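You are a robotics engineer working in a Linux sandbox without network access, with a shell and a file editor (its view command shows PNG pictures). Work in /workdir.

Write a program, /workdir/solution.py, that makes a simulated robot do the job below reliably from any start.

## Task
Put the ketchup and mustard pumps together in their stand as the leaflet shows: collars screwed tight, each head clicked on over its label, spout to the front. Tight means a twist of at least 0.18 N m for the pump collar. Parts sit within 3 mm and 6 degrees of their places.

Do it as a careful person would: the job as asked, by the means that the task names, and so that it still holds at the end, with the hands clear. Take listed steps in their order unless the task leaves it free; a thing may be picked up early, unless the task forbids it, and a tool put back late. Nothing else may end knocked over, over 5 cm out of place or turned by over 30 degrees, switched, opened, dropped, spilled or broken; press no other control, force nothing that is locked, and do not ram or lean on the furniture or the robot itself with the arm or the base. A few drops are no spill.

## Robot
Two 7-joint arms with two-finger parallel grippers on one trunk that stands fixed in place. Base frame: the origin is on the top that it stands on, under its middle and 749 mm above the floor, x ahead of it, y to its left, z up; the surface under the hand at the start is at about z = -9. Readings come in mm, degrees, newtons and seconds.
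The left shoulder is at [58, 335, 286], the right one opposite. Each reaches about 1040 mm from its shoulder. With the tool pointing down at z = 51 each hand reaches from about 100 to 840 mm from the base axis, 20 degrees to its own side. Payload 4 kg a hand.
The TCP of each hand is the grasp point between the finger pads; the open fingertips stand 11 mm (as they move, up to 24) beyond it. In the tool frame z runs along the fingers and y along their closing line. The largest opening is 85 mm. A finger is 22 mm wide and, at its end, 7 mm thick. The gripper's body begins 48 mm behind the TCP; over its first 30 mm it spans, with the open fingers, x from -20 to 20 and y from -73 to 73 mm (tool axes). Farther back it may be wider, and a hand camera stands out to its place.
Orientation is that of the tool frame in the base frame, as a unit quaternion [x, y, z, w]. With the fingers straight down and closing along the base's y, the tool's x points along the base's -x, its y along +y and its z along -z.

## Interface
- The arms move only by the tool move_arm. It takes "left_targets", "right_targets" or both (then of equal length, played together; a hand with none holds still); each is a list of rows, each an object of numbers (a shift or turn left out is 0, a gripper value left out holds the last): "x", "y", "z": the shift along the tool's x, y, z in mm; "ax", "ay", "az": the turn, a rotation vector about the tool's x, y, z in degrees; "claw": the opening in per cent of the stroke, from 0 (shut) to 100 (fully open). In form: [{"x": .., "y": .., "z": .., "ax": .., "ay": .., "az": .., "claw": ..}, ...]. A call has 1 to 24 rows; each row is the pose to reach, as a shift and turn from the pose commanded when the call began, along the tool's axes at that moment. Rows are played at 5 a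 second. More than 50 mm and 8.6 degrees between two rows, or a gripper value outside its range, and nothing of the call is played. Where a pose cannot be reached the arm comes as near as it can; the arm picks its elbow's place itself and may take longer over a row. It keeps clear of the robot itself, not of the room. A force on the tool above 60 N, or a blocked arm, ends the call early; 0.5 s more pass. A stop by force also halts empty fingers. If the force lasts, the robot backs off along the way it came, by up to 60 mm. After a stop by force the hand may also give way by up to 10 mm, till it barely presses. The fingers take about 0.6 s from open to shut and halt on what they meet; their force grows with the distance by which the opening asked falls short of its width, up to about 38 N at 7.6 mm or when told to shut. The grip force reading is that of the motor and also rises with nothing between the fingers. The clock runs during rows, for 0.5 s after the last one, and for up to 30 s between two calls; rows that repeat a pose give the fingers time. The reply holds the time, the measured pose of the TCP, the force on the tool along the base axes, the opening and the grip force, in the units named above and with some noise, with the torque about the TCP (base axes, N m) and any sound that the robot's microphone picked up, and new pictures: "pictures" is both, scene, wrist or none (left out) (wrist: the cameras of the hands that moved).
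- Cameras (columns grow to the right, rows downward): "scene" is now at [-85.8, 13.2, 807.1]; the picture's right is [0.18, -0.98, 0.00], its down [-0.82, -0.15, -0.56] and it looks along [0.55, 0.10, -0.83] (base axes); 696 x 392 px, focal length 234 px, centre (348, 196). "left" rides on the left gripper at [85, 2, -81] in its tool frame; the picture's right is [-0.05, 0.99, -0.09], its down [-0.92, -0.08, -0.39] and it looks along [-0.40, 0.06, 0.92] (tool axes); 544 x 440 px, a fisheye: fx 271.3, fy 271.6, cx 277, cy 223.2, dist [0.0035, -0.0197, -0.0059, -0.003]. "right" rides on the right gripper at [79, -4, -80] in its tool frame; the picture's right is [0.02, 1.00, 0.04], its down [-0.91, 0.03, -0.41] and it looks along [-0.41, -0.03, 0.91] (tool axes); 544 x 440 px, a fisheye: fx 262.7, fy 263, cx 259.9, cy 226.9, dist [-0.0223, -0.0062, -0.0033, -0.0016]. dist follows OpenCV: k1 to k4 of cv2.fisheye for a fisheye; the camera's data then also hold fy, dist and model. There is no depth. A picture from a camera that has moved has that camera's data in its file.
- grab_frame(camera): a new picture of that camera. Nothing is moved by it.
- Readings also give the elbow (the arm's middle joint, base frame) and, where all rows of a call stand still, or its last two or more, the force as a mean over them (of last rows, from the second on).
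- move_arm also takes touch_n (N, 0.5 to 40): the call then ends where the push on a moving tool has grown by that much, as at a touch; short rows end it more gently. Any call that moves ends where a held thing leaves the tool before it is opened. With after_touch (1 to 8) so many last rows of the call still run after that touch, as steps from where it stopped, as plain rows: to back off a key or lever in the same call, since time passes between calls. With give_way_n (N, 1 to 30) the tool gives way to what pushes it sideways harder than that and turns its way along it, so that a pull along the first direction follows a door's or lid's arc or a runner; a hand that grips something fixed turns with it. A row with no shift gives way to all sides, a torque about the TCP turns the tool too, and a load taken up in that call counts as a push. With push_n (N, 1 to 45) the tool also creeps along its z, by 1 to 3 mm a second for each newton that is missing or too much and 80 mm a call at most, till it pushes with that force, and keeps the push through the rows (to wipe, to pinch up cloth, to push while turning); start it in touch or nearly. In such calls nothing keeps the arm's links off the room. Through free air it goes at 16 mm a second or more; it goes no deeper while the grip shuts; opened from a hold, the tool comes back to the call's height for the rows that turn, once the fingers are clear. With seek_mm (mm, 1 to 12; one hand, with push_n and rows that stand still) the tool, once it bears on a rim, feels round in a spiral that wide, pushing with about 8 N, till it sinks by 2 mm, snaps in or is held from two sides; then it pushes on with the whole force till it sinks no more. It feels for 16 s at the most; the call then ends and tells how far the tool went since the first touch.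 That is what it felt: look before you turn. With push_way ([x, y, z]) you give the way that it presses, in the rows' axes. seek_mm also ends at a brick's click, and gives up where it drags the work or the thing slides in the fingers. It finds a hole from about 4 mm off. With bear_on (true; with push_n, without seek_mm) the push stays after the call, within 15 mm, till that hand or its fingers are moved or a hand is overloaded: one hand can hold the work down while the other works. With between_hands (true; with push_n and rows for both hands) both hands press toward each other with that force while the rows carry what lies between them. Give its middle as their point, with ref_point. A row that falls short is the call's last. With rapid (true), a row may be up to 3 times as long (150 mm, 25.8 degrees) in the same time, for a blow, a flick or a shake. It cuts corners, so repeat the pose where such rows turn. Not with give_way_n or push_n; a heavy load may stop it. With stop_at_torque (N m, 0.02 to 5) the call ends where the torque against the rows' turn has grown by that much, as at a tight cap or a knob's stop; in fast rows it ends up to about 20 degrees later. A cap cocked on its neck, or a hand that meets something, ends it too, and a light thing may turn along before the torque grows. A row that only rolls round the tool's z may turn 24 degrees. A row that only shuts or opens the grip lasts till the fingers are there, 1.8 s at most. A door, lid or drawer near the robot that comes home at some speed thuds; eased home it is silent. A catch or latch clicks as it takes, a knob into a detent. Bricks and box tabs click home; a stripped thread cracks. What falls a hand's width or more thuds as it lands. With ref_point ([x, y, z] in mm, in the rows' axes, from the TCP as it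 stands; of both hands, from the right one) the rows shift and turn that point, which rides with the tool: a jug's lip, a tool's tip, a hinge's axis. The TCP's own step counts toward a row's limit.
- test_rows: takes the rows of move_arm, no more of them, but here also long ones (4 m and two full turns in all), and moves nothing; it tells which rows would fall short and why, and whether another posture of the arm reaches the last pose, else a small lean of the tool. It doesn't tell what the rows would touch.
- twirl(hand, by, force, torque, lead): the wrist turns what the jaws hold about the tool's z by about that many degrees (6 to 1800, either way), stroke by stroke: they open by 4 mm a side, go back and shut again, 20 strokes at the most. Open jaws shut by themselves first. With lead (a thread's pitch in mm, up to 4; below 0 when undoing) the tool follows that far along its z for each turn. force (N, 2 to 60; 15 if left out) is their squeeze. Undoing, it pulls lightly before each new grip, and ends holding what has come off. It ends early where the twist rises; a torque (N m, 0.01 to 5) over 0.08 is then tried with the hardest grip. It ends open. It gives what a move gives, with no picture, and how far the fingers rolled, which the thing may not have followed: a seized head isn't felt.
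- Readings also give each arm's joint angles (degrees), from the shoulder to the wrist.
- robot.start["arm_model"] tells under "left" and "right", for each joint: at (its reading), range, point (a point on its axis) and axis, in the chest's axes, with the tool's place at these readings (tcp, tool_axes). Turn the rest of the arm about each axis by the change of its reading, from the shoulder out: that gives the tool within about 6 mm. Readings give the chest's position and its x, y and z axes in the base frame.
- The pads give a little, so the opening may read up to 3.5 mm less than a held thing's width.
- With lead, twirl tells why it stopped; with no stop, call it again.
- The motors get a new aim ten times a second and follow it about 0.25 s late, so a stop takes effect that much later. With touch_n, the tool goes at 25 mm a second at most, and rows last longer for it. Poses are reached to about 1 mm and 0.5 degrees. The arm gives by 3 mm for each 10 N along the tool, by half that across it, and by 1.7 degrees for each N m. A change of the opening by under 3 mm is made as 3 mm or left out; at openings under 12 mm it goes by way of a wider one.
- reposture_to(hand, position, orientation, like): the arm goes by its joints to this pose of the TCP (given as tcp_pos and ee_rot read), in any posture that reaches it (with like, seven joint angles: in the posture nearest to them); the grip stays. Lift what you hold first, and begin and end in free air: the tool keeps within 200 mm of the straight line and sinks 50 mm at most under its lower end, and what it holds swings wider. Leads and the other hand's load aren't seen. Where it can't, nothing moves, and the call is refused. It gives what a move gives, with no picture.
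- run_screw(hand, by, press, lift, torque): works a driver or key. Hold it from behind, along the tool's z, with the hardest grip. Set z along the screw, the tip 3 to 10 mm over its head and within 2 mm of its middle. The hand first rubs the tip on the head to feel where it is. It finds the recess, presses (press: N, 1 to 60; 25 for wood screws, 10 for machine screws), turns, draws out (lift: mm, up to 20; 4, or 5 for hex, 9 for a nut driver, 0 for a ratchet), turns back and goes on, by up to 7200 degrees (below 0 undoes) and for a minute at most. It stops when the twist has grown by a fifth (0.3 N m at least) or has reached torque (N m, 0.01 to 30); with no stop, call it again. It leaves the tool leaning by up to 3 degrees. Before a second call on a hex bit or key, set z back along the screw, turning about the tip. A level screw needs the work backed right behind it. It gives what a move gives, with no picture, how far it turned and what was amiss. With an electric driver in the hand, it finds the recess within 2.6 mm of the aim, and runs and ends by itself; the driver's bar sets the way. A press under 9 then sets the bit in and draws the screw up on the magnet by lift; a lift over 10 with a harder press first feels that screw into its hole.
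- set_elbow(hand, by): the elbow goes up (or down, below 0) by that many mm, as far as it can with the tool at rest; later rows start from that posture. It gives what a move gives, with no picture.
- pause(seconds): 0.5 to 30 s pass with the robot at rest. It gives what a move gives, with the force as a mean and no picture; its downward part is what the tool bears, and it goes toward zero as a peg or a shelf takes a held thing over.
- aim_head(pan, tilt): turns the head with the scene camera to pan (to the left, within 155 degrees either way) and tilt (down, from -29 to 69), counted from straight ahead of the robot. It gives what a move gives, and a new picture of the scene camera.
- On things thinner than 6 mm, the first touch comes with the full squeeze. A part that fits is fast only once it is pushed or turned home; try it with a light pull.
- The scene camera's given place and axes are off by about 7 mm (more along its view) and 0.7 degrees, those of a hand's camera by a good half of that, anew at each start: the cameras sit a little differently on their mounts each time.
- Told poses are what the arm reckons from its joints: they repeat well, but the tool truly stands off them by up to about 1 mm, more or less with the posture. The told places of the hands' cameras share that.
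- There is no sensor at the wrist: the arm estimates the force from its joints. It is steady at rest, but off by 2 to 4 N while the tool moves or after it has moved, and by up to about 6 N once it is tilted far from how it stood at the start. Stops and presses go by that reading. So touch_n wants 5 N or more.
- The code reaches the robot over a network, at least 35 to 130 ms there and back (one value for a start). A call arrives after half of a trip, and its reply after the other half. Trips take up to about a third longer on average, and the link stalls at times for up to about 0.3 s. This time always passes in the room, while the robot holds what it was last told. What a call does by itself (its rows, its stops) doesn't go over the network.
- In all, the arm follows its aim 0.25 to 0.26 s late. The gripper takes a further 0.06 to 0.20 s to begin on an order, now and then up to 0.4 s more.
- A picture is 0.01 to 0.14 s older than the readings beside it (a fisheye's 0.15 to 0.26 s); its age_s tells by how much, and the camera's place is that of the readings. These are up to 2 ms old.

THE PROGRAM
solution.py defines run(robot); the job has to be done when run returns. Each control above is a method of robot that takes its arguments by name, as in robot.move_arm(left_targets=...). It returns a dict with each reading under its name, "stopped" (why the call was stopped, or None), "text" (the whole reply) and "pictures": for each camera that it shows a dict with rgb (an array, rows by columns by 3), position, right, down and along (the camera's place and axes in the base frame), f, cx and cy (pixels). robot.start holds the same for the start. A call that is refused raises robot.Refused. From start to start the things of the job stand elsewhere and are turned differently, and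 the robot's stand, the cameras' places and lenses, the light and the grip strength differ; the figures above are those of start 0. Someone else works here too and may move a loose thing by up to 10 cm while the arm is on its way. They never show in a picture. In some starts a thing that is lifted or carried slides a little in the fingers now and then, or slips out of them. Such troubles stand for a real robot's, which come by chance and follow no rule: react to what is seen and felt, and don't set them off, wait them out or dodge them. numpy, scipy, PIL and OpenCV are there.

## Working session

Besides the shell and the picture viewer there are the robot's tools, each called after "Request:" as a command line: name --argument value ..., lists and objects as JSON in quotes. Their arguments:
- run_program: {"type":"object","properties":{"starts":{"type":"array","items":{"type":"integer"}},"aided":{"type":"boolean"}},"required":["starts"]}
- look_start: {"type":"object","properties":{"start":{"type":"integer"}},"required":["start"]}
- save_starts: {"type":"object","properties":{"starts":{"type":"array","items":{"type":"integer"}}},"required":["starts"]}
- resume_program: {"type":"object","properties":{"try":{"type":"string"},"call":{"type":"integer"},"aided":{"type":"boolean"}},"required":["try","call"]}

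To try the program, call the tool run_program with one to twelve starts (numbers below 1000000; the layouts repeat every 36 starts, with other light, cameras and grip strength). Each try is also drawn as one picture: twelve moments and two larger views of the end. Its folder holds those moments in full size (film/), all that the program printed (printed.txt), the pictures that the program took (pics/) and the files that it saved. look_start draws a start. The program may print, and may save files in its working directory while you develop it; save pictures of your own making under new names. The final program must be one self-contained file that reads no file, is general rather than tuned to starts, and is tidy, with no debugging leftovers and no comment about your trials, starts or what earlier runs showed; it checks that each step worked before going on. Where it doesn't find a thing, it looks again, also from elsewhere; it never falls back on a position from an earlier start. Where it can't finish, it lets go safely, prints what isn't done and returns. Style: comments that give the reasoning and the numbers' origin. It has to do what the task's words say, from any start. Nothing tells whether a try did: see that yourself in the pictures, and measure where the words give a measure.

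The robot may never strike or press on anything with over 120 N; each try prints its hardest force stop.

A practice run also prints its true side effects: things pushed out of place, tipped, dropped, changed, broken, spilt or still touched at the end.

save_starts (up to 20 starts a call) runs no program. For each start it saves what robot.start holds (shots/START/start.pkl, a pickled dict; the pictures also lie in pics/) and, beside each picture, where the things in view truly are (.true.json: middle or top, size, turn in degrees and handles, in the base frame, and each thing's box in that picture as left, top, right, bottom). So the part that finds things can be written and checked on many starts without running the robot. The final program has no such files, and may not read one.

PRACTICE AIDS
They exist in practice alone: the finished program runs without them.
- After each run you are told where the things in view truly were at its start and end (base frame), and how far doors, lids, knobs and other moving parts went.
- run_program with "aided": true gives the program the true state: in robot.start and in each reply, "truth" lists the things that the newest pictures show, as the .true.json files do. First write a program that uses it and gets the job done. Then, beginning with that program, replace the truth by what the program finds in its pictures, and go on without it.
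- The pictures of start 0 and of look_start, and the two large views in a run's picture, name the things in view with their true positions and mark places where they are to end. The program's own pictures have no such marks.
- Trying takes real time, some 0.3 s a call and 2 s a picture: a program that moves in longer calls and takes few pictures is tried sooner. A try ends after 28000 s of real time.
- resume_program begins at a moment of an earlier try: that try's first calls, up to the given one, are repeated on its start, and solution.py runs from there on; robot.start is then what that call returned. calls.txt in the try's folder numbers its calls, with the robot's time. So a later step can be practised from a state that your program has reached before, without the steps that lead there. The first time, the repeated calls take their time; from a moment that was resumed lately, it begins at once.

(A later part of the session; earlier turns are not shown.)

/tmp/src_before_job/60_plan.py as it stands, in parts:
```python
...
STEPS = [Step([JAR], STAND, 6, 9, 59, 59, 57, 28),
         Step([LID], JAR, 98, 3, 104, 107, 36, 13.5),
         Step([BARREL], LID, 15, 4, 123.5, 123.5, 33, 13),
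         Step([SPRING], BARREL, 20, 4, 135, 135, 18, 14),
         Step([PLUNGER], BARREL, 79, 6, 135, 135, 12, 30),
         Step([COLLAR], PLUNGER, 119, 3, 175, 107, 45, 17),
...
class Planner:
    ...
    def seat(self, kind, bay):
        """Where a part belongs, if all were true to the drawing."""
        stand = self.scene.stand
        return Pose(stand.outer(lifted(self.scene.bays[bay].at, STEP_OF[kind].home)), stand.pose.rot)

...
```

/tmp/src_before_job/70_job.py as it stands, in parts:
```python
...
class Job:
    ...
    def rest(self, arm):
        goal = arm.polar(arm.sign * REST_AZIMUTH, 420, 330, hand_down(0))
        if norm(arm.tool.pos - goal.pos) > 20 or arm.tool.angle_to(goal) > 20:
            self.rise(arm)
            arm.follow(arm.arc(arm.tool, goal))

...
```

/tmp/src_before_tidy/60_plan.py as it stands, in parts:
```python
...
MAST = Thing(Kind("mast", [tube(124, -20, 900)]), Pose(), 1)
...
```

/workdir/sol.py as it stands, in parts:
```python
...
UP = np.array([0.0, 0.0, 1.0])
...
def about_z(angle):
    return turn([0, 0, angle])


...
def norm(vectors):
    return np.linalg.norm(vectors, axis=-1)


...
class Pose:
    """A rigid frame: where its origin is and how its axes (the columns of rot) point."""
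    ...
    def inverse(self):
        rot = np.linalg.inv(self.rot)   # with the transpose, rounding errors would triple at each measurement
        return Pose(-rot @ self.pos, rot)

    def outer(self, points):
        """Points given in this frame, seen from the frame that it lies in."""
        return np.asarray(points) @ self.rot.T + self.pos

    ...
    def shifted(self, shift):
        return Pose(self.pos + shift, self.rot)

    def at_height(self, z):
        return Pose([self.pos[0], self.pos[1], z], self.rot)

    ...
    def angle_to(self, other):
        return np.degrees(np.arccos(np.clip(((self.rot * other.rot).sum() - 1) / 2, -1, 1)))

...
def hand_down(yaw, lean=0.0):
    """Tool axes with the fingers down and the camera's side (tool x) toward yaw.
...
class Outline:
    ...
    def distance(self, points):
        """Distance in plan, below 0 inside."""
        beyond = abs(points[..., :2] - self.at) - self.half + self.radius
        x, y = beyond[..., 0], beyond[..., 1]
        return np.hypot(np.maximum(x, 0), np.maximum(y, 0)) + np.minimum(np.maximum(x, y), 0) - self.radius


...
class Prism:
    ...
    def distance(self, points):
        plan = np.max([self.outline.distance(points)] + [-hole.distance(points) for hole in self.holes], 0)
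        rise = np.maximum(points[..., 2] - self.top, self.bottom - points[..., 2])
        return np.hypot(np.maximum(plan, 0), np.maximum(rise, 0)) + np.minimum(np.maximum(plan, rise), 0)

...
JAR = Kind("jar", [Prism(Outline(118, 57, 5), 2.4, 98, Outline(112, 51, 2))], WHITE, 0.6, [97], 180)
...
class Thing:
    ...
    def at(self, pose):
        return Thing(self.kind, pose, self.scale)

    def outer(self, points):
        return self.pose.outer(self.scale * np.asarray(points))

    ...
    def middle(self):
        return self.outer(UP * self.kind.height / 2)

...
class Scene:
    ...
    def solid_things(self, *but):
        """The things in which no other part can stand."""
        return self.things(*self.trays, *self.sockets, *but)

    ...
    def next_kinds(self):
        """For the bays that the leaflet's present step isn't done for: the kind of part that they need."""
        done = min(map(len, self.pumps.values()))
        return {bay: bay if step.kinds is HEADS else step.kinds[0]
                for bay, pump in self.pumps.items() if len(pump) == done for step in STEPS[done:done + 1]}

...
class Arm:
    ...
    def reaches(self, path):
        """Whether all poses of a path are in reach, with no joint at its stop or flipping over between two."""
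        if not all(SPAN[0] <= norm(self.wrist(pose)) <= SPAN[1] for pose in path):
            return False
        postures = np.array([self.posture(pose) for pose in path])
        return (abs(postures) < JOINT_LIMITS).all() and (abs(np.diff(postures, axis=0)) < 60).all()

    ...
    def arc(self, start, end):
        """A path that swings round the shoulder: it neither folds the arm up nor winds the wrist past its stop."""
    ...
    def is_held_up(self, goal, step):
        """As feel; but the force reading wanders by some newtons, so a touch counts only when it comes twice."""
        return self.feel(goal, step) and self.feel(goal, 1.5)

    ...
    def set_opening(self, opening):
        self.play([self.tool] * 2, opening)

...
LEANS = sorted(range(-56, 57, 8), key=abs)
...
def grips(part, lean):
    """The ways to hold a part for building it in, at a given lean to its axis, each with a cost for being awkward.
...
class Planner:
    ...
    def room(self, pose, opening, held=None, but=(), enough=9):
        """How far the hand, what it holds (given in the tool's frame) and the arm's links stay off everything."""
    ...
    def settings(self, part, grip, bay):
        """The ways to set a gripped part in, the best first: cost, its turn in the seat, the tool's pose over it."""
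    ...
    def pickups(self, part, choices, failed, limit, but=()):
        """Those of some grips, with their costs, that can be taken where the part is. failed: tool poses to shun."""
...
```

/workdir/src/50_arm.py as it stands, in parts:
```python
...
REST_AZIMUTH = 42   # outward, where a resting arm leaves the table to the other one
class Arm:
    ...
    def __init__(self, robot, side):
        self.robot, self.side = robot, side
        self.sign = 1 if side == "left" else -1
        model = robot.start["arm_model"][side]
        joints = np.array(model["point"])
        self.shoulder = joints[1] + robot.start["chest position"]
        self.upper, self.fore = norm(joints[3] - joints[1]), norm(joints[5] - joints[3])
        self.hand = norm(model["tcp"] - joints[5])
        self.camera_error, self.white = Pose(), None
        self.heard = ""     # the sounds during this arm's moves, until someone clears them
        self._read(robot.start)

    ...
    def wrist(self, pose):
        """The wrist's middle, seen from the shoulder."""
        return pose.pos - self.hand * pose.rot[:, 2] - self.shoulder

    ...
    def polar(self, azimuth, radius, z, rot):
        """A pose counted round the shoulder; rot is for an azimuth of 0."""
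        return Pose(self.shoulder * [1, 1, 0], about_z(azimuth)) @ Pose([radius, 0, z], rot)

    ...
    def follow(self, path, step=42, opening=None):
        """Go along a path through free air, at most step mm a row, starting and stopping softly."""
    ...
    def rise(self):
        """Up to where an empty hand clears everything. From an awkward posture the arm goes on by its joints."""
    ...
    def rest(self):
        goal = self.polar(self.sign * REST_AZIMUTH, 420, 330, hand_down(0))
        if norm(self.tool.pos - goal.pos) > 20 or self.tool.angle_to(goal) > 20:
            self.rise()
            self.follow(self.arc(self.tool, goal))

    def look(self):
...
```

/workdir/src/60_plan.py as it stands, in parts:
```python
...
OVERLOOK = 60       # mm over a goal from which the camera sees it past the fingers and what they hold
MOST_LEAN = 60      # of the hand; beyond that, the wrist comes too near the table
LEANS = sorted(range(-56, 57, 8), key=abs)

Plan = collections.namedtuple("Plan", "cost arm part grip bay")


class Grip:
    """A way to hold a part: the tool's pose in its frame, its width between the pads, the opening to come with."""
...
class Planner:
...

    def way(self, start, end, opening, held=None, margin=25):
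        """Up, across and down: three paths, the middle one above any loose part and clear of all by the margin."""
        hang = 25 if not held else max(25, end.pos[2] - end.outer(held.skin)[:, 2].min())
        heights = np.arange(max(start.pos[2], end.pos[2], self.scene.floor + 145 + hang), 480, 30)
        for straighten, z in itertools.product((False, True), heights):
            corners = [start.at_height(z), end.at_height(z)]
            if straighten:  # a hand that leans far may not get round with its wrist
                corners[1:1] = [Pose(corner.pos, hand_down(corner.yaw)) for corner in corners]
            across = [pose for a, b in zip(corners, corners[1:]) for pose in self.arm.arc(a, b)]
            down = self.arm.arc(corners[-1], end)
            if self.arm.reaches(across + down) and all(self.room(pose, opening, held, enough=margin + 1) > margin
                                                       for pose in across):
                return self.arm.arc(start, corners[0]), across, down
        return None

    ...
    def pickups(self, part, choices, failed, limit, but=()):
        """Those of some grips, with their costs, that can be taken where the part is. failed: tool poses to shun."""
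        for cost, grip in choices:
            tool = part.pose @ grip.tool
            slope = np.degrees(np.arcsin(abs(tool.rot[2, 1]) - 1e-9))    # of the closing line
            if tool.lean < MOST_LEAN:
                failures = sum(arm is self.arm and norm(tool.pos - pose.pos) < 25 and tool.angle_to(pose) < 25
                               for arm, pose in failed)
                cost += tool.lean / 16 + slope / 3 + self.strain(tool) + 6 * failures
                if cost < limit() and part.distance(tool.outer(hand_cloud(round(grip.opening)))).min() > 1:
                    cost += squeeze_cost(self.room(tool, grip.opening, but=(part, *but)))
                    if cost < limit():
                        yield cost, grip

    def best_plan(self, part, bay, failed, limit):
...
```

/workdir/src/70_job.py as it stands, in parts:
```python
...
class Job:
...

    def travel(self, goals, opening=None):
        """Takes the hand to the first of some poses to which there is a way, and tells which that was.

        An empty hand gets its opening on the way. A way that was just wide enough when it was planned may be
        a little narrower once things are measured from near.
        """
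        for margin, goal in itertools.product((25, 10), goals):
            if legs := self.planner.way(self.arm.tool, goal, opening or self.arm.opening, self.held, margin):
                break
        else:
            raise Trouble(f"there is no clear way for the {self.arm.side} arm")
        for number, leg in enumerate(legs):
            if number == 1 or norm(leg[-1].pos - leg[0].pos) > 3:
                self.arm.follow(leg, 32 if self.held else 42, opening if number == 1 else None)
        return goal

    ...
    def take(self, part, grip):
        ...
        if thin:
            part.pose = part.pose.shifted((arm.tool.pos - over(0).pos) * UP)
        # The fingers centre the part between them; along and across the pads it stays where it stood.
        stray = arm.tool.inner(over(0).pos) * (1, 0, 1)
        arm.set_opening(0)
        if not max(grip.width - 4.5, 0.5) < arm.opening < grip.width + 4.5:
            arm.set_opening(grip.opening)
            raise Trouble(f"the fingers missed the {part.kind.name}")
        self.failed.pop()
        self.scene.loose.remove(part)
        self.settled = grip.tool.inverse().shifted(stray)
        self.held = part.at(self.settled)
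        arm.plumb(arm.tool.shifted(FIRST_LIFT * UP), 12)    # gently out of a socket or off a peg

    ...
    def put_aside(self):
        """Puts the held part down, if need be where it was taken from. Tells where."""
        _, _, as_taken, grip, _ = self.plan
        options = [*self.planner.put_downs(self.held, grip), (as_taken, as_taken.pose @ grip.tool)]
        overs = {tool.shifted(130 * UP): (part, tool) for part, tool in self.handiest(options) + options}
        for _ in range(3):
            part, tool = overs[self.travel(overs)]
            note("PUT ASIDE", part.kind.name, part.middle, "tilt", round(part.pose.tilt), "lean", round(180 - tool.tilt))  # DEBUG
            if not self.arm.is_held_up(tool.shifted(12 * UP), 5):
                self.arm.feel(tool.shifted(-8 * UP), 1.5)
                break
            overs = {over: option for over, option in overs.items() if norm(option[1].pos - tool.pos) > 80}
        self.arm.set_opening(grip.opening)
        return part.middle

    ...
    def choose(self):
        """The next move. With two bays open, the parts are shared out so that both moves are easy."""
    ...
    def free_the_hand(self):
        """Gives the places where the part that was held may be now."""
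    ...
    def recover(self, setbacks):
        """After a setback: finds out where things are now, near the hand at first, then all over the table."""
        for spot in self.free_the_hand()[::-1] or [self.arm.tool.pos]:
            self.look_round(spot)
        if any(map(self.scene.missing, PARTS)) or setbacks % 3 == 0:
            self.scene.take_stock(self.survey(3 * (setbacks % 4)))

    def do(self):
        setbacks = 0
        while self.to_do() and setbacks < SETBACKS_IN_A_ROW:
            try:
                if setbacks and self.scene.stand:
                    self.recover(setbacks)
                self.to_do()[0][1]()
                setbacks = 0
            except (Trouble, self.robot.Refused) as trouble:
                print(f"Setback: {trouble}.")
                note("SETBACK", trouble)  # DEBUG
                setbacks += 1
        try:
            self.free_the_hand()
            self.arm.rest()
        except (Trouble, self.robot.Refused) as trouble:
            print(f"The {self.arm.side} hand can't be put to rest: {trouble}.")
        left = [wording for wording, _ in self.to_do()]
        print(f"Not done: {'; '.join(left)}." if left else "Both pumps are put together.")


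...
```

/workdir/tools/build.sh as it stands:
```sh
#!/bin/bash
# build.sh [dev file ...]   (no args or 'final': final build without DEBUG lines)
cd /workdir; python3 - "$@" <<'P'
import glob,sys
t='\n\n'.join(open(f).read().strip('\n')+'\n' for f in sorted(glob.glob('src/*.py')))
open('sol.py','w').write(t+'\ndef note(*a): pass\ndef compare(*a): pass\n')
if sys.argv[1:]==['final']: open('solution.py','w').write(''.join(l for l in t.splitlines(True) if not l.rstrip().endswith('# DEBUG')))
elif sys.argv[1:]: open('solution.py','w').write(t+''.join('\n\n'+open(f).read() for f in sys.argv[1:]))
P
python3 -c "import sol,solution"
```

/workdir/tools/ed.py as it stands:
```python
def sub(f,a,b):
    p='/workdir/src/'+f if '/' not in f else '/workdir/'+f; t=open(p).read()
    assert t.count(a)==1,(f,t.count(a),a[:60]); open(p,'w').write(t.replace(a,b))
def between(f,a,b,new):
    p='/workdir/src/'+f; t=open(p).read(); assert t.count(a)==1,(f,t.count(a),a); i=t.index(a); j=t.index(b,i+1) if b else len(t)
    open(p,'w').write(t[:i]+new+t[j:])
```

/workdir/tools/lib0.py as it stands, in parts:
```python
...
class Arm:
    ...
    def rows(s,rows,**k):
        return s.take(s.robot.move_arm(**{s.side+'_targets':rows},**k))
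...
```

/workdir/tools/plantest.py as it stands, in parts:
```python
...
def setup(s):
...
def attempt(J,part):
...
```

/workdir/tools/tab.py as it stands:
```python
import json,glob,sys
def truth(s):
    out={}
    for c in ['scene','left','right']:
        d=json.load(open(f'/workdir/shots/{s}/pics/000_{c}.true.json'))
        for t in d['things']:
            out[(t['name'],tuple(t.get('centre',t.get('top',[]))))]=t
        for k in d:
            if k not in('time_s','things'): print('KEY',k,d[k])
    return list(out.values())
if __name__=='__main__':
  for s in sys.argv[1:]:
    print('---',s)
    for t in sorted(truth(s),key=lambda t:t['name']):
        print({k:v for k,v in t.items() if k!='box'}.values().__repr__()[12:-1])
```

```bash
cd /workdir && tools/build.sh && cat > /tmp/d22.py <<'E'
import sys; sys.path.insert(0,'/workdir/tools')
from plantest import *
J=setup(22); S=J.scene
jar=min((t for t in S.loose if t.kind is JAR),key=lambda t:t.middle[0]); print(jar.middle,jar.pose.yaw)
for arm in J.arms:
    P=J.planners[arm]; rows=[]
    for lean in LEANS:
        for cost,g in P.pickups(jar,grips(jar,lean),[],lambda:40):
            if g.opening-g.width<14: continue
            tool=jar.pose@g.tool; held=jar.at(g.tool.inverse())
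            st=P.settings(jar,g,HEADS[1])
            S.loose.remove(jar)
            info=[]
            for more,_,over in st[:2]:
                for z in (270,):
                    path=arm.arc(tool.at_height(z),over.at_height(z))
                    info.append((round(more),bool(arm.reaches(path)),[round(P.room(p,g.width,held,enough=60)) for p in path[:7]]))
            S.loose.append(jar)
            rows.append((round(cost,1),lean,round(g.width),tool.pos.round().tolist(),round(tool.yaw),info))
    for r in sorted(rows)[:14]: print(arm.side,r)
for s in range(30):
    print(s,[(k['name'].split()[-1],[round(c) for c in k['centre'][:2]]) for k in truth(s) if k['centre'][0]<150 and 'leaflet' not in k['name']],end='; ')
E
python3 /tmp/d22.py | head -40
```

```text
[ 41. 181.  44.] -139.0
left (np.float64(7.1), 24, 3, [18.0, 197.0, 92.0], -139, [(0, True, [21, -5, -31, -60, -91, -111, -113]), (0, True, [21, -28, -78, -109, -75, -60, -33])])
left (np.float64(8.0), 24, 3, [89.0, 214.0, 92.0], -49, [])
left (np.float64(8.0), 32, 3, [17.0, 196.0, 92.0], -139, [(0, True, [19, -5, -31, -60, -87, -99, -101]), (0, True, [19, -31, -80, -116, -77, -61, -25])])
left (np.float64(9.0), 40, 3, [15.0, 194.0, 91.0], -139, [(0, True, [19, -5, -30, -53, -71, -75, -84]), (0, True, [19, -31, -79, -108, -76, -61, -19])])
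left (np.float64(10.0), 48, 3, [14.0, 193.0, 90.0], -139, [(0, True, [19, -2, -23, -49, -59, -59, -72]), (0, True, [19, -31, -75, -110, -79, -61, -15])])
right (np.float64(8.2), 32, 3, [65.0, 166.0, 92.0], 41, [(0, True, [9, 28, 45, 60, 60, 60, 60]), (5, True, [9, 43, 60, 60, 60, 60, 60])])
right (np.float64(8.6), 24, 3, [89.0, 214.0, 92.0], -49, [(0, True, [20, 43, 60, 60, 60, 60, 60]), (0, True, [20, 50, 58, 60, 60, 60, 60])])
right (np.float64(9.2), 40, 3, [67.0, 168.0, 91.0], 41, [(0, True, [20, 35, 53, 60, 60, 60, 60])])
right (np.float64(9.9), -24, 3, [89.0, 214.0, 92.0], 131, [(1, True, [1, 16, 44, 60, 60, 60, 60]), (1, True, [1, 28, 47, 57, 60, 60, 60])])
right (np.float64(10.2), 48, 3, [68.0, 169.0, 90.0], 41, [])
right (np.float64(12.0), -32, 3, [65.0, 166.0, 92.0], -139, [])
right (np.float64(13.1), -40, 3, [67.0, 168.0, 91.0], -139, [])
right (np.float64(14.0), -48, 3, [68.0, 169.0, 90.0], -139, [])
0 []; 1 []; 2 []; 3 [('barrel', [134, 79]), ('spring', [106, 189])]; 4 []; 5 [('spring', [75, 145])]; 6 []; 7 []; 8 [('jar', [146, 258])]; 9 []; 10 []; 11 []; 12 []; 13 []; 14 []; 15 []; 16 [('jar', [147, 174]), ('barrel', [131, 256])]; 17 []; 18 []; 19 [('spring', [144, 234])]; 20 []; 21 []; 22 [('jar', [41, 181])]; 23 []; 24 []; 25 []; 26 [('jar', [124, 202])]; 27 []; 28 []; 29 [('barrel', [118, 269])]; 
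```

```bash
cd /workdir && python3 - <<'E'
import sys; sys.path.insert(0,'tools')
from ed import *
sub('50_arm.py','''        self.camera_error, self.white = Pose(), None
''','''        self.resting_pose = self.polar(self.sign * REST_AZIMUTH, 420, 330, hand_down(0))
        self.camera_error, self.white = Pose(), None
''')
sub('50_arm.py','''        goal = self.polar(self.sign * REST_AZIMUTH, 420, 330, hand_down(0))
        if norm(self.tool.pos - goal.pos) > 20 or self.tool.angle_to(goal) > 20:
            self.rise()
            self.follow(self.arc(self.tool, goal))
''','''        if norm(self.tool.pos - self.resting_pose.pos) > 20 or self.tool.angle_to(self.resting_pose) > 20:
            self.rise()
            self.follow(self.arc(self.tool, self.resting_pose))
''')
sub('60_plan.py','''LEANS = sorted(range(-56, 57, 8), key=abs)
''','''LEANS = sorted(range(-56, 57, 8), key=abs)

# Margins round a way, in mm: the one wished for, the least to plan on, and the least to go by
# if things turn out to be closer once they are measured from near.
WIDE, NARROW, TIGHT = MARGINS = 25, 15, 8
''')
between('60_plan.py','    def way(self','            across = [','''    def way(self, start, end, opening, held=None, margin=NARROW):
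        """Up, across and down: three paths, the middle one above any loose part and clear of all by the margin.

        There are two detours: forward out from between the robot's feet, where there is no room to turn;
        and with the hand straightened, since one that leans far may not get round with its wrist.
        """
        hang = 25 if not held else max(25, end.pos[2] - end.outer(held.skin)[:, 2].min())
        heights = np.arange(max(start.pos[2], end.pos[2], self.scene.floor + 145 + hang), 480, 30)
        forwards = {False, min(start.pos[0], end.pos[0]) < CLEAR_OF_FEET}
        for straighten, forward, z in itertools.product((False, True), sorted(forwards), heights):
            corners = [start.at_height(z), end.at_height(z)]
            if straighten or forward:
                corners[1:1] = [Pose(corner.pos + (forward * max(CLEAR_OF_FEET - corner.pos[0], 0), 0, 0),
                                     hand_down(corner.yaw) if straighten else corner.rot) for corner in corners]
''')
sub('60_plan.py','''MOST_LEAN = 60      # of the hand; beyond that, the wrist comes too near the table
''','''MOST_LEAN = 60      # of the hand; beyond that, the wrist comes too near the table
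CLEAR_OF_FEET = 240     # the x from which a hand can turn with a jar in it: the feet end at 110
''')
sub('60_plan.py','''                    if cost < limit():
                        yield cost, grip
''','''                    if cost < limit() and self.way(self.arm.resting_pose, tool.shifted(130 * UP), grip.opening):
                        yield cost, grip
''')
between('70_job.py','    def travel(self','            if legs :=','''    def travel(self, goals, opening=None):
        """Takes the hand to the first of some poses to which there is a way, and tells which that was.

        An empty hand gets its opening on the way.
        """
        for margin, goal in itertools.product(MARGINS, goals):
''')
sub('70_job.py','''        self.failed.pop()
''','''        if self.plan.bay:   # a part that is only shifted may have to be put back, and then needs another grip
            self.failed.pop()
''')
E
tools/build.sh; cat > tools/neartest.py <<'E'
# neartest.py seed n : parts at random places near their own (moved by up to 100 mm, or near the robot's feet)
import sys; sys.path.insert(0,'/workdir/tools')
from plantest import *
def one(a):
    s,seed=a; J=setup(s)
    if not J: return ''
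    for arm in J.arms: arm.tool=arm.resting_pose
    S=J.scene; out=f'{s}:'; t0=time.time(); rng=np.random.default_rng(s+100*seed); worst=0
    for step in STEPS:
        for n in range(2):
            if seed:
                for part in [p for p in S.loose if p.kind in step.kinds]:
                    for _ in range(50):
                        q=part.at(Pose(part.pose.pos+about_z(rng.uniform(0,360))@[rng.uniform(50,100),0,0],about_z(rng.uniform(-40,40))@part.pose.rot))
                        obs=S.solid_things(part)+[MAST]+[P.own_foot for P in J.planners.values()]
                        if n==0 and all(o.distance(q.skin).min()>8 and q.distance(o.skin).min()>8 for o in obs): part.pose=q.pose; break
            t1=time.time()
            try: best=J.choose()
            except Trouble as e: best=None
            worst=max(worst,time.time()-t1)
            if not best or not best.bay:
                part=next((p for p in S.loose if p.kind in S.next_kinds().values()),None)
                if not part: return out+' unseen'
                out+=f' [{part.kind.name} {part.middle[:2].round()} {attempt(J,part)}]'; bay=next(b for b,k in S.next_kinds().items() if k is part.kind)
            else:
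                part,bay=best.part,best.bay
                if best.cost>5: out+=f' [{part.kind.name[:4]} {part.middle[:2].round()} {best.arm.side[0]} c{best.cost:.0f} w{best.grip.width:.0f}]'
            S.loose.remove(part); S.pumps[bay].append(part.at(S.seat(part.kind,bay)))
    return out+' %.0fs worst %.0f'%(time.time()-t0,worst)
if __name__=='__main__':
    with Pool(2) as p:
        for o in p.imap(one,[(s,int(k)) for k in sys.argv[1:] for s in range(30)]):
            if '[' in o or 'unseen' in o: print(o,flush=True)
E
timeout 570 python3 tools/neartest.py 0 1 2>&1 | cut -c1-250 | head -50
```

```text
5: [ketc [ 852. -242.] r c8 w36] 7s worst 1
8: [jar [146. 258.] r c6 w3] [coll [ 782. -170.] r c6 w44] 55s worst 30
22: [jar [ 41. 181.] l c8 w3] 15s worst 9
0: [jar [100. 231.] l c6 w57] 11s worst 2
5: [ketc [ 803. -207.] r c7 w36] 43s worst 14
7: [must [187. 274.] l c5 w33] [ketc [ 910. -294.] r c17 w33] 48s worst 29
8: [jar [ 90. 206.] l c5 w55] [ketc [ 774. -186.] r c5 w34] 10s worst 2
10: [jar [106. 219.] r c5 w57] [ketc [ 840. -339.] r c5 w35] 48s worst 27
12: [must [154. 298.] l c6 w36] 18s worst 7
16: [jar [ 853. -149.] r c9 w3] [must [270. 196.] r c9 w34] 20s worst 13
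21: [jar [100. 144.] l c7 w3] [ketc [ 806. -292.] r c6 w34] 9s worst 4
22: [jar [ 49. 128.] r c9 w3] [must [186. 281.] l c5 w35] 18s worst 6
```

```bash
cd /workdir && python3 - <<'E'
import sys; sys.path.insert(0,'tools')
from ed import *
sub('70_job.py','''    def travel(self, goals, opening=None):''','''    def travel(self, goals, opening=None, margins=MARGINS):''')
sub('70_job.py','''itertools.product(MARGINS, goals)''','''itertools.product(margins, goals)''')
sub('70_job.py','''            part, tool = overs[self.travel(overs)]
''','''            part, tool = overs[self.travel(overs, margins=(*MARGINS, 0))]   # it may have stood that close to something
''')
sub('70_job.py','''    def do(self):
''','''    def leave_off(self):
        """Ends with empty hands at rest. A part that can't be put aside is lowered till it stands on something."""
        try:
            self.free_the_hand()
        except (Trouble, self.robot.Refused):
            if self.arm.opening > 0.5:
                self.arm.is_held_up(self.arm.tool.at_height(self.scene.floor), 2)
                self.arm.set_opening(self.plan.grip.opening)
        self.arm.rest()

    def do(self):
''')
sub('70_job.py','''            self.free_the_hand()
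            self.arm.rest()
        except (Trouble, self.robot.Refused) as trouble:''','''            self.leave_off()
        except (Trouble, self.robot.Refused) as trouble:''')
E
tools/build.sh dev/log.py; grep -n "can't go\|fall short\|SETBACK" runs/029_start*/log.txt | grep -v start58 | cut -c1-250 | head; (timeout 900 python3 tools/neartest.py 2 3 > /tmp/near23.txt 2>&1 &)
```

```text
runs/029_start64/log.txt:160:    SETBACK the lid is not where it should be
```

Request:
run_program --starts '[58,94,130,93,129,62]' --aided true

```text
start 58: the program ran to its end; ended at 1082 s after 698 calls; force stops 0; side effects: none; picture: runs/031_start58/film.png
truly, at the start (base frame, mm): sauce jar middle [663.0, -355.0, 48.0], turned -43.0 degrees; pump lid middle [570.0, -303.0, 12.0], turned 148.0 degrees; pump barrel middle [628.0, -75.0, 55.0], turned -109.0 degrees; pump spring middle [522.0, -175.0, 24.0], turned -166.0 degrees; pump plunger middle [219.0, 152.0, 47.0], turned 40.0 degrees; sauce jar middle [41.0, 181.0, 44.0], turned -49.0 degrees; pump lid middle [254.0, 100.0, 12.0], turned 147.0 degrees; pump barrel middle [234.0, 353.0, 55.0], turned 9.0 degrees; pump spring middle [675.0, -245.0, 28.0], turned -83.0 degrees; pump plunger middle [304.0, 186.0, 47.0], turned -177.0 degrees; pump collar middle [707.0, -215.0, 12.0], turned 163.0 degrees; ketchup pump head middle [746.0, -254.0, 17.0], turned 152.0 degrees; pump collar middle [346.0, 214.0, 12.0], turned -176.0 degrees; mustard pump head middle [278.0, 253.0, 17.0], turned 133.0 degrees; sauce pump stand middle [403.0, -76.0, 24.0], turned 131.0 degrees; sauce pump leaflet middle [424.0, -525.0, 123.0], turned 138.0 degrees
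truly, at the end (base frame, mm): sauce jar middle [437.0, -114.0, 51.0], turned -49.0 degrees; pump lid middle [437.0, -113.0, 106.0], turned 131.0 degrees; pump barrel middle [372.0, -38.0, 71.0], turned -95.0 degrees; pump plunger middle [372.0, -37.0, 123.0], turned 53.0 degrees; sauce jar middle [371.0, -39.0, 51.0], turned -49.0 degrees; pump lid middle [372.0, -38.0, 106.0], turned 132.0 degrees; pump barrel middle [437.0, -113.0, 71.0], turned -38.0 degrees; pump plunger middle [438.0, -113.0, 123.0], turned 166.0 degrees; pump collar middle [437.0, -113.0, 122.0], turned 121.0 degrees; ketchup pump head middle [466.0, -88.0, 174.0], turned 131.0 degrees; pump collar middle [372.0, -38.0, 122.0], turned 176.0 degrees; mustard pump head middle [401.0, -12.0, 174.0], turned 131.0 degrees; sauce pump leaflet middle [424.0, -525.0, 123.0], turned 138.0 degrees
Setback: the lid is not where it should be.
Both pumps are put together.

start 94: the program ran to its end; ended at 1030 s after 681 calls; force stops 0; side effects: none; picture: runs/031_start94/film.png
truly, at the start (base frame, mm): sauce jar middle [663.0, -354.0, 48.0], turned -43.0 degrees; pump lid middle [570.0, -303.0, 12.0], turned 148.0 degrees; pump barrel middle [628.0, -74.0, 55.0], turned -109.0 degrees; pump spring middle [522.0, -175.0, 24.0], turned -166.0 degrees; pump plunger middle [219.0, 152.0, 47.0], turned 40.0 degrees; sauce jar middle [40.0, 181.0, 44.0], turned -49.0 degrees; pump lid middle [254.0, 101.0, 12.0], turned 147.0 degrees; pump barrel middle [234.0, 353.0, 55.0], turned 9.0 degrees; pump spring middle [675.0, -245.0, 28.0], turned -83.0 degrees; pump plunger middle [304.0, 186.0, 47.0], turned -177.0 degrees; pump collar middle [707.0, -215.0, 12.0], turned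 163.0 degrees; ketchup pump head middle [746.0, -254.0, 17.0], turned 152.0 degrees; pump collar middle [346.0, 214.0, 12.0], turned -176.0 degrees; mustard pump head middle [278.0, 253.0, 17.0], turned 133.0 degrees; sauce pump stand middle [403.0, -76.0, 24.0], turned 131.0 degrees; mustard pump tray middle [276.0, 159.0, 9.0], turned 133.0 degrees
truly, at the end (base frame, mm): sauce jar middle [436.0, -113.0, 51.0], turned -49.0 degrees; pump lid middle [436.0, -113.0, 106.0], turned 132.0 degrees; pump barrel middle [371.0, -39.0, 71.0], turned -95.0 degrees; pump plunger middle [372.0, -38.0, 123.0], turned 52.0 degrees; sauce jar middle [371.0, -39.0, 51.0], turned -48.0 degrees; pump lid middle [371.0, -39.0, 106.0], turned 132.0 degrees; pump barrel middle [437.0, -113.0, 71.0], turned -37.0 degrees; pump plunger middle [437.0, -113.0, 123.0], turned 165.0 degrees; pump collar middle [436.0, -113.0, 122.0], turned 124.0 degrees; ketchup pump head middle [466.0, -88.0, 174.0], turned 131.0 degrees; pump collar middle [371.0, -39.0, 122.0], turned 178.0 degrees; mustard pump head middle [400.0, -13.0, 174.0], turned 131.0 degrees; sauce pump leaflet middle [425.0, -525.0, 123.0], turned 138.0 degrees
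Both pumps are put together.

start 130: the program ran to its end; ended at 1004 s after 680 calls; force stops 0; side effects: none; picture: runs/031_start130/film.png
truly, at the start (base frame, mm): sauce jar middle [663.0, -355.0, 48.0], turned -43.0 degrees; pump lid middle [570.0, -303.0, 12.0], turned 148.0 degrees; pump barrel middle [628.0, -75.0, 55.0], turned -109.0 degrees; pump spring middle [522.0, -175.0, 24.0], turned -166.0 degrees; pump plunger middle [219.0, 152.0, 47.0], turned 40.0 degrees; sauce jar middle [41.0, 181.0, 44.0], turned -49.0 degrees; pump lid middle [254.0, 100.0, 12.0], turned 147.0 degrees; pump barrel middle [234.0, 353.0, 55.0], turned 9.0 degrees; pump spring middle [675.0, -245.0, 28.0], turned -83.0 degrees; pump plunger middle [304.0, 186.0, 47.0], turned -177.0 degrees; pump collar middle [707.0, -215.0, 12.0], turned 163.0 degrees; ketchup pump head middle [746.0, -254.0, 17.0], turned 152.0 degrees; pump collar middle [346.0, 214.0, 12.0], turned -176.0 degrees; mustard pump head middle [278.0, 253.0, 17.0], turned 133.0 degrees; sauce pump leaflet middle [424.0, -525.0, 123.0], turned 138.0 degrees; sauce pump stand middle [403.0, -76.0, 24.0], turned 131.0 degrees
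truly, at the end (base frame, mm): sauce jar middle [436.0, -113.0, 51.0], turned -49.0 degrees; pump lid middle [436.0, -113.0, 106.0], turned 132.0 degrees; pump barrel middle [372.0, -39.0, 71.0], turned -94.0 degrees; pump plunger middle [372.0, -39.0, 123.0], turned 54.0 degrees; sauce jar middle [371.0, -39.0, 51.0], turned -49.0 degrees; pump lid middle [371.0, -39.0, 106.0], turned 132.0 degrees; pump barrel middle [436.0, -113.0, 71.0], turned -38.0 degrees; pump plunger middle [436.0, -112.0, 123.0], turned 167.0 degrees; pump collar middle [436.0, -113.0, 122.0], turned 121.0 degrees; ketchup pump head middle [465.0, -88.0, 174.0], turned 130.0 degrees; pump collar middle [371.0, -39.0, 122.0], turned 177.0 degrees; mustard pump head middle [401.0, -13.0, 174.0], turned 131.0 degrees; sauce pump leaflet middle [424.0, -525.0, 123.0], turned 138.0 degrees
Both pumps are put together.

start 93: the program ran to its end; ended at 1020 s after 671 calls; force stops 0; side effects: none; picture: runs/031_start93/film.png
truly, at the start (base frame, mm): sauce jar middle [615.0, -319.0, 45.0], turned -58.0 degrees; pump lid middle [573.0, -231.0, 10.0], turned -50.0 degrees; pump barrel middle [630.0, -89.0, 52.0], turned 18.0 degrees; pump spring middle [673.0, -263.0, 26.0], turned -50.0 degrees; pump plunger middle [673.0, -228.0, 44.0], turned 74.0 degrees; sauce jar middle [170.0, 183.0, 45.0], turned -53.0 degrees; pump lid middle [230.0, 102.0, 10.0], turned -94.0 degrees; pump barrel middle [285.0, 15.0, 52.0], turned -39.0 degrees; pump spring middle [199.0, 296.0, 22.0], turned -62.0 degrees; pump plunger middle [286.0, 198.0, 44.0], turned -110.0 degrees; pump collar middle [730.0, -214.0, 10.0], turned 138.0 degrees; ketchup pump head middle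 [771.0, -333.0, 6.0], turned 123.0 degrees; pump collar middle [349.0, 219.0, 10.0], turned 73.0 degrees; mustard pump head middle [268.0, 266.0, 15.0], turned 127.0 degrees; sauce pump stand middle [398.0, -87.0, 22.0], turned 124.0 degrees; mustard pump tray middle [256.0, 175.0, 7.0], turned 127.0 degrees
truly, at the end (base frame, mm): sauce jar middle [426.0, -126.0, 48.0], turned -56.0 degrees; pump lid middle [426.0, -126.0, 102.0], turned -56.0 degrees; pump plunger middle [373.0, -47.0, 119.0], turned 110.0 degrees; sauce jar middle [372.0, -47.0, 48.0], turned -55.0 degrees; pump lid middle [372.0, -47.0, 102.0], turned -55.0 degrees; pump barrel middle [373.0, -47.0, 67.0], turned -36.0 degrees; pump plunger middle [427.0, -125.0, 119.0], turned -135.0 degrees; pump collar middle [372.0, -47.0, 117.0], turned -121.0 degrees; ketchup pump head middle [457.0, -104.0, 170.0], turned 125.0 degrees; pump collar middle [426.0, -126.0, 117.0], turned 162.0 degrees; mustard pump head middle [404.0, -25.0, 169.0], turned 125.0 degrees; sauce pump leaflet middle [336.0, -467.0, 125.0], turned 146.0 degrees
Both pumps are put together.

start 129: the program ran to its end; ended at 1000 s after 671 calls; force stops 0; side effects: none; picture: runs/031_start129/film.png
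truly, at the start (base frame, mm): sauce jar middle [615.0, -320.0, 45.0], turned -58.0 degrees; pump lid middle [573.0, -232.0, 10.0], turned -50.0 degrees; pump barrel middle [630.0, -89.0, 52.0], turned 18.0 degrees; pump spring middle [673.0, -263.0, 26.0], turned -50.0 degrees; pump plunger middle [673.0, -228.0, 44.0], turned 74.0 degrees; sauce jar middle [170.0, 183.0, 45.0], turned -53.0 degrees; pump lid middle [230.0, 102.0, 10.0], turned -94.0 degrees; pump barrel middle [285.0, 15.0, 52.0], turned -39.0 degrees; pump spring middle [199.0, 296.0, 22.0], turned -62.0 degrees; pump plunger middle [287.0, 198.0, 44.0], turned -110.0 degrees; pump collar middle [730.0, -214.0, 10.0], turned 138.0 degrees; ketchup pump head middle [771.0, -333.0, 6.0], turned 123.0 degrees; pump collar middle [349.0, 219.0, 10.0], turned 73.0 degrees; mustard pump head middle [268.0, 266.0, 15.0], turned 127.0 degrees; mustard pump tray middle [256.0, 175.0, 7.0], turned 127.0 degrees; sauce pump stand middle [398.0, -87.0, 22.0], turned 124.0 degrees
truly, at the end (base frame, mm): sauce jar middle [426.0, -127.0, 48.0], turned -56.0 degrees; pump lid middle [427.0, -127.0, 102.0], turned -56.0 degrees; pump plunger middle [372.0, -46.0, 119.0], turned 109.0 degrees; sauce jar middle [371.0, -47.0, 48.0], turned -55.0 degrees; pump lid middle [372.0, -46.0, 102.0], turned -55.0 degrees; pump barrel middle [371.0, -46.0, 67.0], turned -38.0 degrees; pump plunger middle [427.0, -127.0, 119.0], turned -135.0 degrees; pump collar middle [372.0, -46.0, 117.0], turned -119.0 degrees; ketchup pump head middle [459.0, -105.0, 169.0], turned 124.0 degrees; pump collar middle [427.0, -127.0, 117.0], turned 165.0 degrees; mustard pump head middle [403.0, -25.0, 169.0], turned 124.0 degrees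; sauce pump leaflet middle [336.0, -468.0, 125.0], turned 146.0 degrees
Both pumps are put together.

start 62: the program ran to its end; ended at 1051 s after 717 calls; force stops 0; side effects: none; picture: runs/031_start62/film.png
truly, at the start (base frame, mm): sauce jar middle [633.0, -325.0, 42.0], turned 132.0 degrees; pump lid middle [540.0, -265.0, 6.0], turned 99.0 degrees; pump barrel middle [595.0, -56.0, 48.0], turned -106.0 degrees; pump spring middle [504.0, -157.0, 19.0], turned -85.0 degrees; pump plunger middle [638.0, -216.0, 41.0], turned -55.0 degrees; sauce jar middle [124.0, 202.0, 42.0], turned -46.0 degrees; pump lid middle [185.0, 118.0, 6.0], turned -46.0 degrees; pump barrel middle [240.0, 8.0, 48.0], turned -157.0 degrees; pump spring middle [423.0, 166.0, 19.0], turned 149.0 degrees; pump plunger middle [245.0, 211.0, 41.0], turned 168.0 degrees; pump collar middle [657.0, -163.0, 6.0], turned -151.0 degrees; ketchup pump head middle [763.0, -339.0, 3.0], turned 61.0 degrees; pump collar middle [303.0, 241.0, 6.0], turned -85.0 degrees; mustard pump head middle [226.0, 278.0, 11.0], turned 128.0 degrees; sauce pump leaflet middle [382.0, -447.0, 120.0], turned 148.0 degrees; ketchup pump tray middle [613.0, -245.0, 4.0], turned 139.0 degrees
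truly, at the end (base frame, mm): sauce jar middle [360.0, -22.0, 44.0], turned 131.0 degrees; pump lid middle [422.0, -94.0, 98.0], turned 131.0 degrees; pump barrel middle [360.0, -22.0, 63.0], turned -93.0 degrees; pump plunger middle [423.0, -94.0, 114.0], turned -57.0 degrees; sauce jar middle [422.0, -94.0, 44.0], turned -49.0 degrees; pump lid middle [360.0, -22.0, 98.0], turned -49.0 degrees; pump barrel middle [422.0, -94.0, 63.0], turned -146.0 degrees; pump plunger middle [360.0, -21.0, 114.0], turned 148.0 degrees; pump collar middle [360.0, -22.0, 113.0], turned 96.0 degrees; ketchup pump head middle [451.0, -70.0, 164.0], turned 131.0 degrees; pump collar middle [422.0, -94.0, 113.0], turned 163.0 degrees; mustard pump head middle [388.0, 3.0, 164.0], turned 131.0 degrees; sauce pump leaflet middle [382.0, -447.0, 120.0], turned 148.0 degrees
Setback: the collar is not where it should be.
Both pumps are put together.
```

```bash
cd /workdir; cut -c1-200 /tmp/near23.txt | head -30; for s in 58 94 130; do grep "PLAN jar" runs/031_start$s/log.txt; done; awk '/PLAN/{c++} c==2' runs/031_start94/log.txt | grep -v credible | cut -c1-150 | head -44; python3 tools/stat.py 031 | head -30
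```

```text
3: [jar [185. 335.] l c6 w55] 14s worst 5
5: [ketc [ 888. -197.] r c11 w36] 365s worst 226
10: [jar [116. 232.] r c8 w3] 70s worst 15
16: [jar [ 78. 127.] r c9 w3] 73s worst 26
22: [jar [-31. 155.] NOGRIP] 244s worst 91
26: [jar [ 83. 145.] r c5 w55] 31s worst 18
3: [jar [116. 257.] l c10 w3] 38s worst 16
5: [ketc [ 947. -234.] r c12 w36] 15s worst 6
9: [ketc [ 516. -245.] r c15 w33] 21s worst 5
10: [jar [100. 224.] l c5 w57] 15s worst 3
16: [jar [ 92. 168.] l c7 w3] [jar [ 862. -233.] r c9 w3] 28s worst 11
    PLAN jar right ketchup head cost 0.4 lean 0/0 width 57 open 71
    PLAN jar left mustard head cost 8.1 lean 24/24 width 3 open 17
    PLAN jar right ketchup head cost 0.4 lean 0/0 width 57 open 71
    PLAN jar left mustard head cost 8.1 lean 24/24 width 3 open 17
    PLAN jar right ketchup head cost 0.4 lean 0/0 width 57 open 71
    PLAN jar left mustard head cost 8.1 lean 24/24 width 3 open 17
    PLAN jar left mustard head cost 8.1 lean 24/24 width 3 open 17
128 189.2 r move 5  [435.8, -114.1, 316.0] w 71.0 F [-0.1, -1.5, -0.8] 
130 192.9 r move 15  [369.9, -616.1, 329.6] w 71.0 F [-0.3, -0.4, -1.6] 
132 197.2 l move 18  [84.3, 215.7, 329.4] w 17.8 F [3.4, 0.5, -0.7] 
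134 198.9 l move 5  [87.4, 213.4, 220.5] w 17.8 F [1.3, 1.4, 1.1] 
135 199.7 l move 1 {'pictures': 'wrist'} [87.5, 213.4, 220.8] w 17.8 F [1.4, 1.4, 1.0] 
    jar x1 0.84 moved [ 1. -0.5 0. ] err [ 1.2 -0.6 1. ] yaw -0.1 tilt 0.0/0
    jar x1 0.85 moved [-0.2 0.1 -0.4] err [ 1. -0.5 0.6] yaw -0.0 tilt 0.0/0
137 201.5 l move 5  [88.2, 212.7, 136.4] w 17.8 F [0.8, 0.2, 0.8] 
138 202.3 l move 1 {'pictures': 'wrist'} [88.4, 212.8, 136.5] w 17.8 F [0.7, 0.3, 0.9] 
    jar x1 0.81 moved [0.2 0.1 0. ] err [ 1.2 -0.5 0.6] yaw -0.1 tilt 0.0/0
    jar x1 0.83 moved [-0. -0. 0.1] err [ 1.2 -0.5 0.7] yaw -0.1 tilt 0.0/0
140 203.7 l move 3  [88.9, 212.9, 126.4] w 17.8 F [-0.2, 0.7, 0.3] 
141 206.1 l move 9 {'touch_n': 8} [89.2, 213.5, 92.0] w 17.8 F [1.2, 0.5, 1.7] 
142 207.5 l move 2  [89.2, 213.6, 92.0] w 3.0 F [1.3, 0.6, 1.7] 
144 209.1 l move 5  [88.7, 212.8, 124.4] w 3.0 F [2.3, 0.9, -3.5] 
146 211.2 l move 6  [89.4, 213.1, 235.0] w 3.0 F [2.0, -0.6, -2.8] 
148 215.1 l move 16  [418.4, -7.3, 232.0] w 3.0 F [2.2, 0.1, -1.8] 
150 216.4 l move 3  [419.4, -7.0, 212.4] w 3.0 F [1.0, 0.4, -0.8] 
151 217.2 l move 1 {'pictures': 'wrist'} [419.4, -6.9, 212.2] w 3.0 F [1.0, 0.6, -1.2] 
    jar held 0 [0.96, 0.96, 0.96] foot moved [-0.4 0.2 0.4] err [ 0.5 -0.4 0.7] yaw -0.3 tilt 0.2/0
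    stand x2 1.02 moved [-0.9 0.6 0. ] err [-0.2 0. 1.1] yaw -0.1 tilt 0.0/0
153 218.8 l move 4  [417.9, -5.7, 163.3] w 3.0 F [1.6, 0.5, -0.5] 
154 219.5 l move 1 {'pictures': 'wrist'} [417.9, -5.9, 163.6] w 3.0 F [1.6, 0.5, -0.6] 
    jar held 0 [0.84, 0.84, 0.84] foot moved [-0.7 -0.2 0.2] err [0.6 0.2 0.6] yaw 0.1 tilt 0.3/0
    stand x2 0.94 moved [0.2 0.3 0. ] err [0. 0.3 1.1] yaw -0.1 tilt 0.0/0
156 220.9 l move 3  [419.0, -6.6, 155.1] w 3.0 F [1.1, 1.0, -2.7] 
157 222.9 l move 7 {'touch_n': 8} [419.1, -5.3, 147.6] w 3.0 F [3.9, 0.6, 1.6] 
158 224.2 l move 8 {'touch_n': 8} [421.0, -4.3, 144.0] w 3.0 F [1.3, -0.8, -1.9] {'stopped': 'row 3 (left hand): F changed by as much as was asked; th
159 229.4 l move 23 {'touch_n': 8} [418.3, -6.6, 110.4] w 3.0 F [3.9, -2.3, -0.5] 
160 232.4 l move 12 {'touch_n': 8} [419.1, -6.0, 99.0] w 3.0 F [2.5, -1.2, 0.4] {'stopped': 'row 12 (left hand): F changed by as much as was asked; th
161 234.2 l move 5 {'touch_n': 8} [418.9, -6.2, 99.0] w 3.0 F [2.3, -0.5, 0.2] {'stopped': 'row 5 (left hand): F changed by as much as was asked; the 
    set in jar (0, 0) short 1.2 let_go 0.0 True
162 235.3 l move 2  [418.8, -6.2, 98.9] w 16.6 F [1.9, -0.3, -0.1] 
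164 236.8 l move 4  [418.2, -6.1, 150.0] w 16.6 F [1.9, -0.3, -0.7] 
165 237.6 l move 1 {'pictures': 'wrist'} [418.1, -5.8, 148.9] w 16.6 F [1.9, 0.1, -0.8] 
167 239.3 l move 5  [418.7, -6.2, 208.9] w 16.6 F [1.3, -0.1, -2.1] 
168 240.1 l move 1 {'pictures': 'wrist'} [418.7, -6.2, 208.6] w 16.6 F [1.4, -0.1, -2.2] 
    jar x1 1.05 moved [-0.3 -0.7 0.5] err [ 0.6 -0.3 0.1] yaw 0.1 tilt 0.0/0
    SEATED jar [-0.3 -0.7 0.5] angle 0.3
jar 12 [0.6 0.8 1.4 1.9 2.3] seated [-0.3 -0.9  0.5] [0.7 0.4 1.9]
lid 12 [-0.4  0.1  0.7  1.2  1.2] seated [-1.5 -0.7 -0.2] [0.7 1.  0.9]
barrel 12 [-0.5 -0.1  0.3  0.7  0.7] seated [-0.2 -1.3  1.3] [1.  0.6 2.8]
spring 12 [-0.8 -0.5 -0.3 -0.   0.5] seated
plunger 12 [-0.5 -0.3  0.3  1.   1. ] seated [-0.5 -1.   0. ] [0.7 0.  1.5]
collar 12 [-0.2 -0.1  1.1  1.2  1.4] seated [-0.2 -0.4 -0.4] [0.6 0.5 1.7]
rolled 12 [1005.  1011.5 1123.  1123.9 1134. ] seated
head 12 [-0.3  3.6  4.3  5.4  5.6] seated [0.8 0.5 0.5] [2.2 1.9 1.5]
```

```bash
cd /workdir && head -3 runs/026_start21/calls.txt | cut -c1-200; awk '{if($0~/test_rows/ && p~/test_rows/) print NR": "substr(p,1,200); p=$0}' runs/026_start21/calls.txt | head; cat runs/026_start21/printed.txt | head; cat tools/build.sh
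```

```text
1 0.1 s test_rows
2 4.1 s move_arm
3 4.2 s test_rows
342: 341 446.0 s test_rows
Setback: the right arm can't go that way.
Both pumps are put together.
#!/bin/bash
# build.sh [dev file ...]   (no args or 'final': final build without DEBUG lines)
cd /workdir; python3 - "$@" <<'P'
import glob,sys
t='\n\n'.join(open(f).read().strip('\n')+'\n' for f in sorted(glob.glob('src/*.py')))
open('sol.py','w').write(t+'\ndef note(*a): pass\ndef compare(*a): pass\n')
if sys.argv[1:]==['final']: open('solution.py','w').write(''.join(l for l in t.splitlines(True) if not l.rstrip().endswith('# DEBUG')))
elif sys.argv[1:]: open('solution.py','w').write(t+''.join('\n\n'+open(f).read() for f in sys.argv[1:]))
P
python3 -c "import sol,solution"
```

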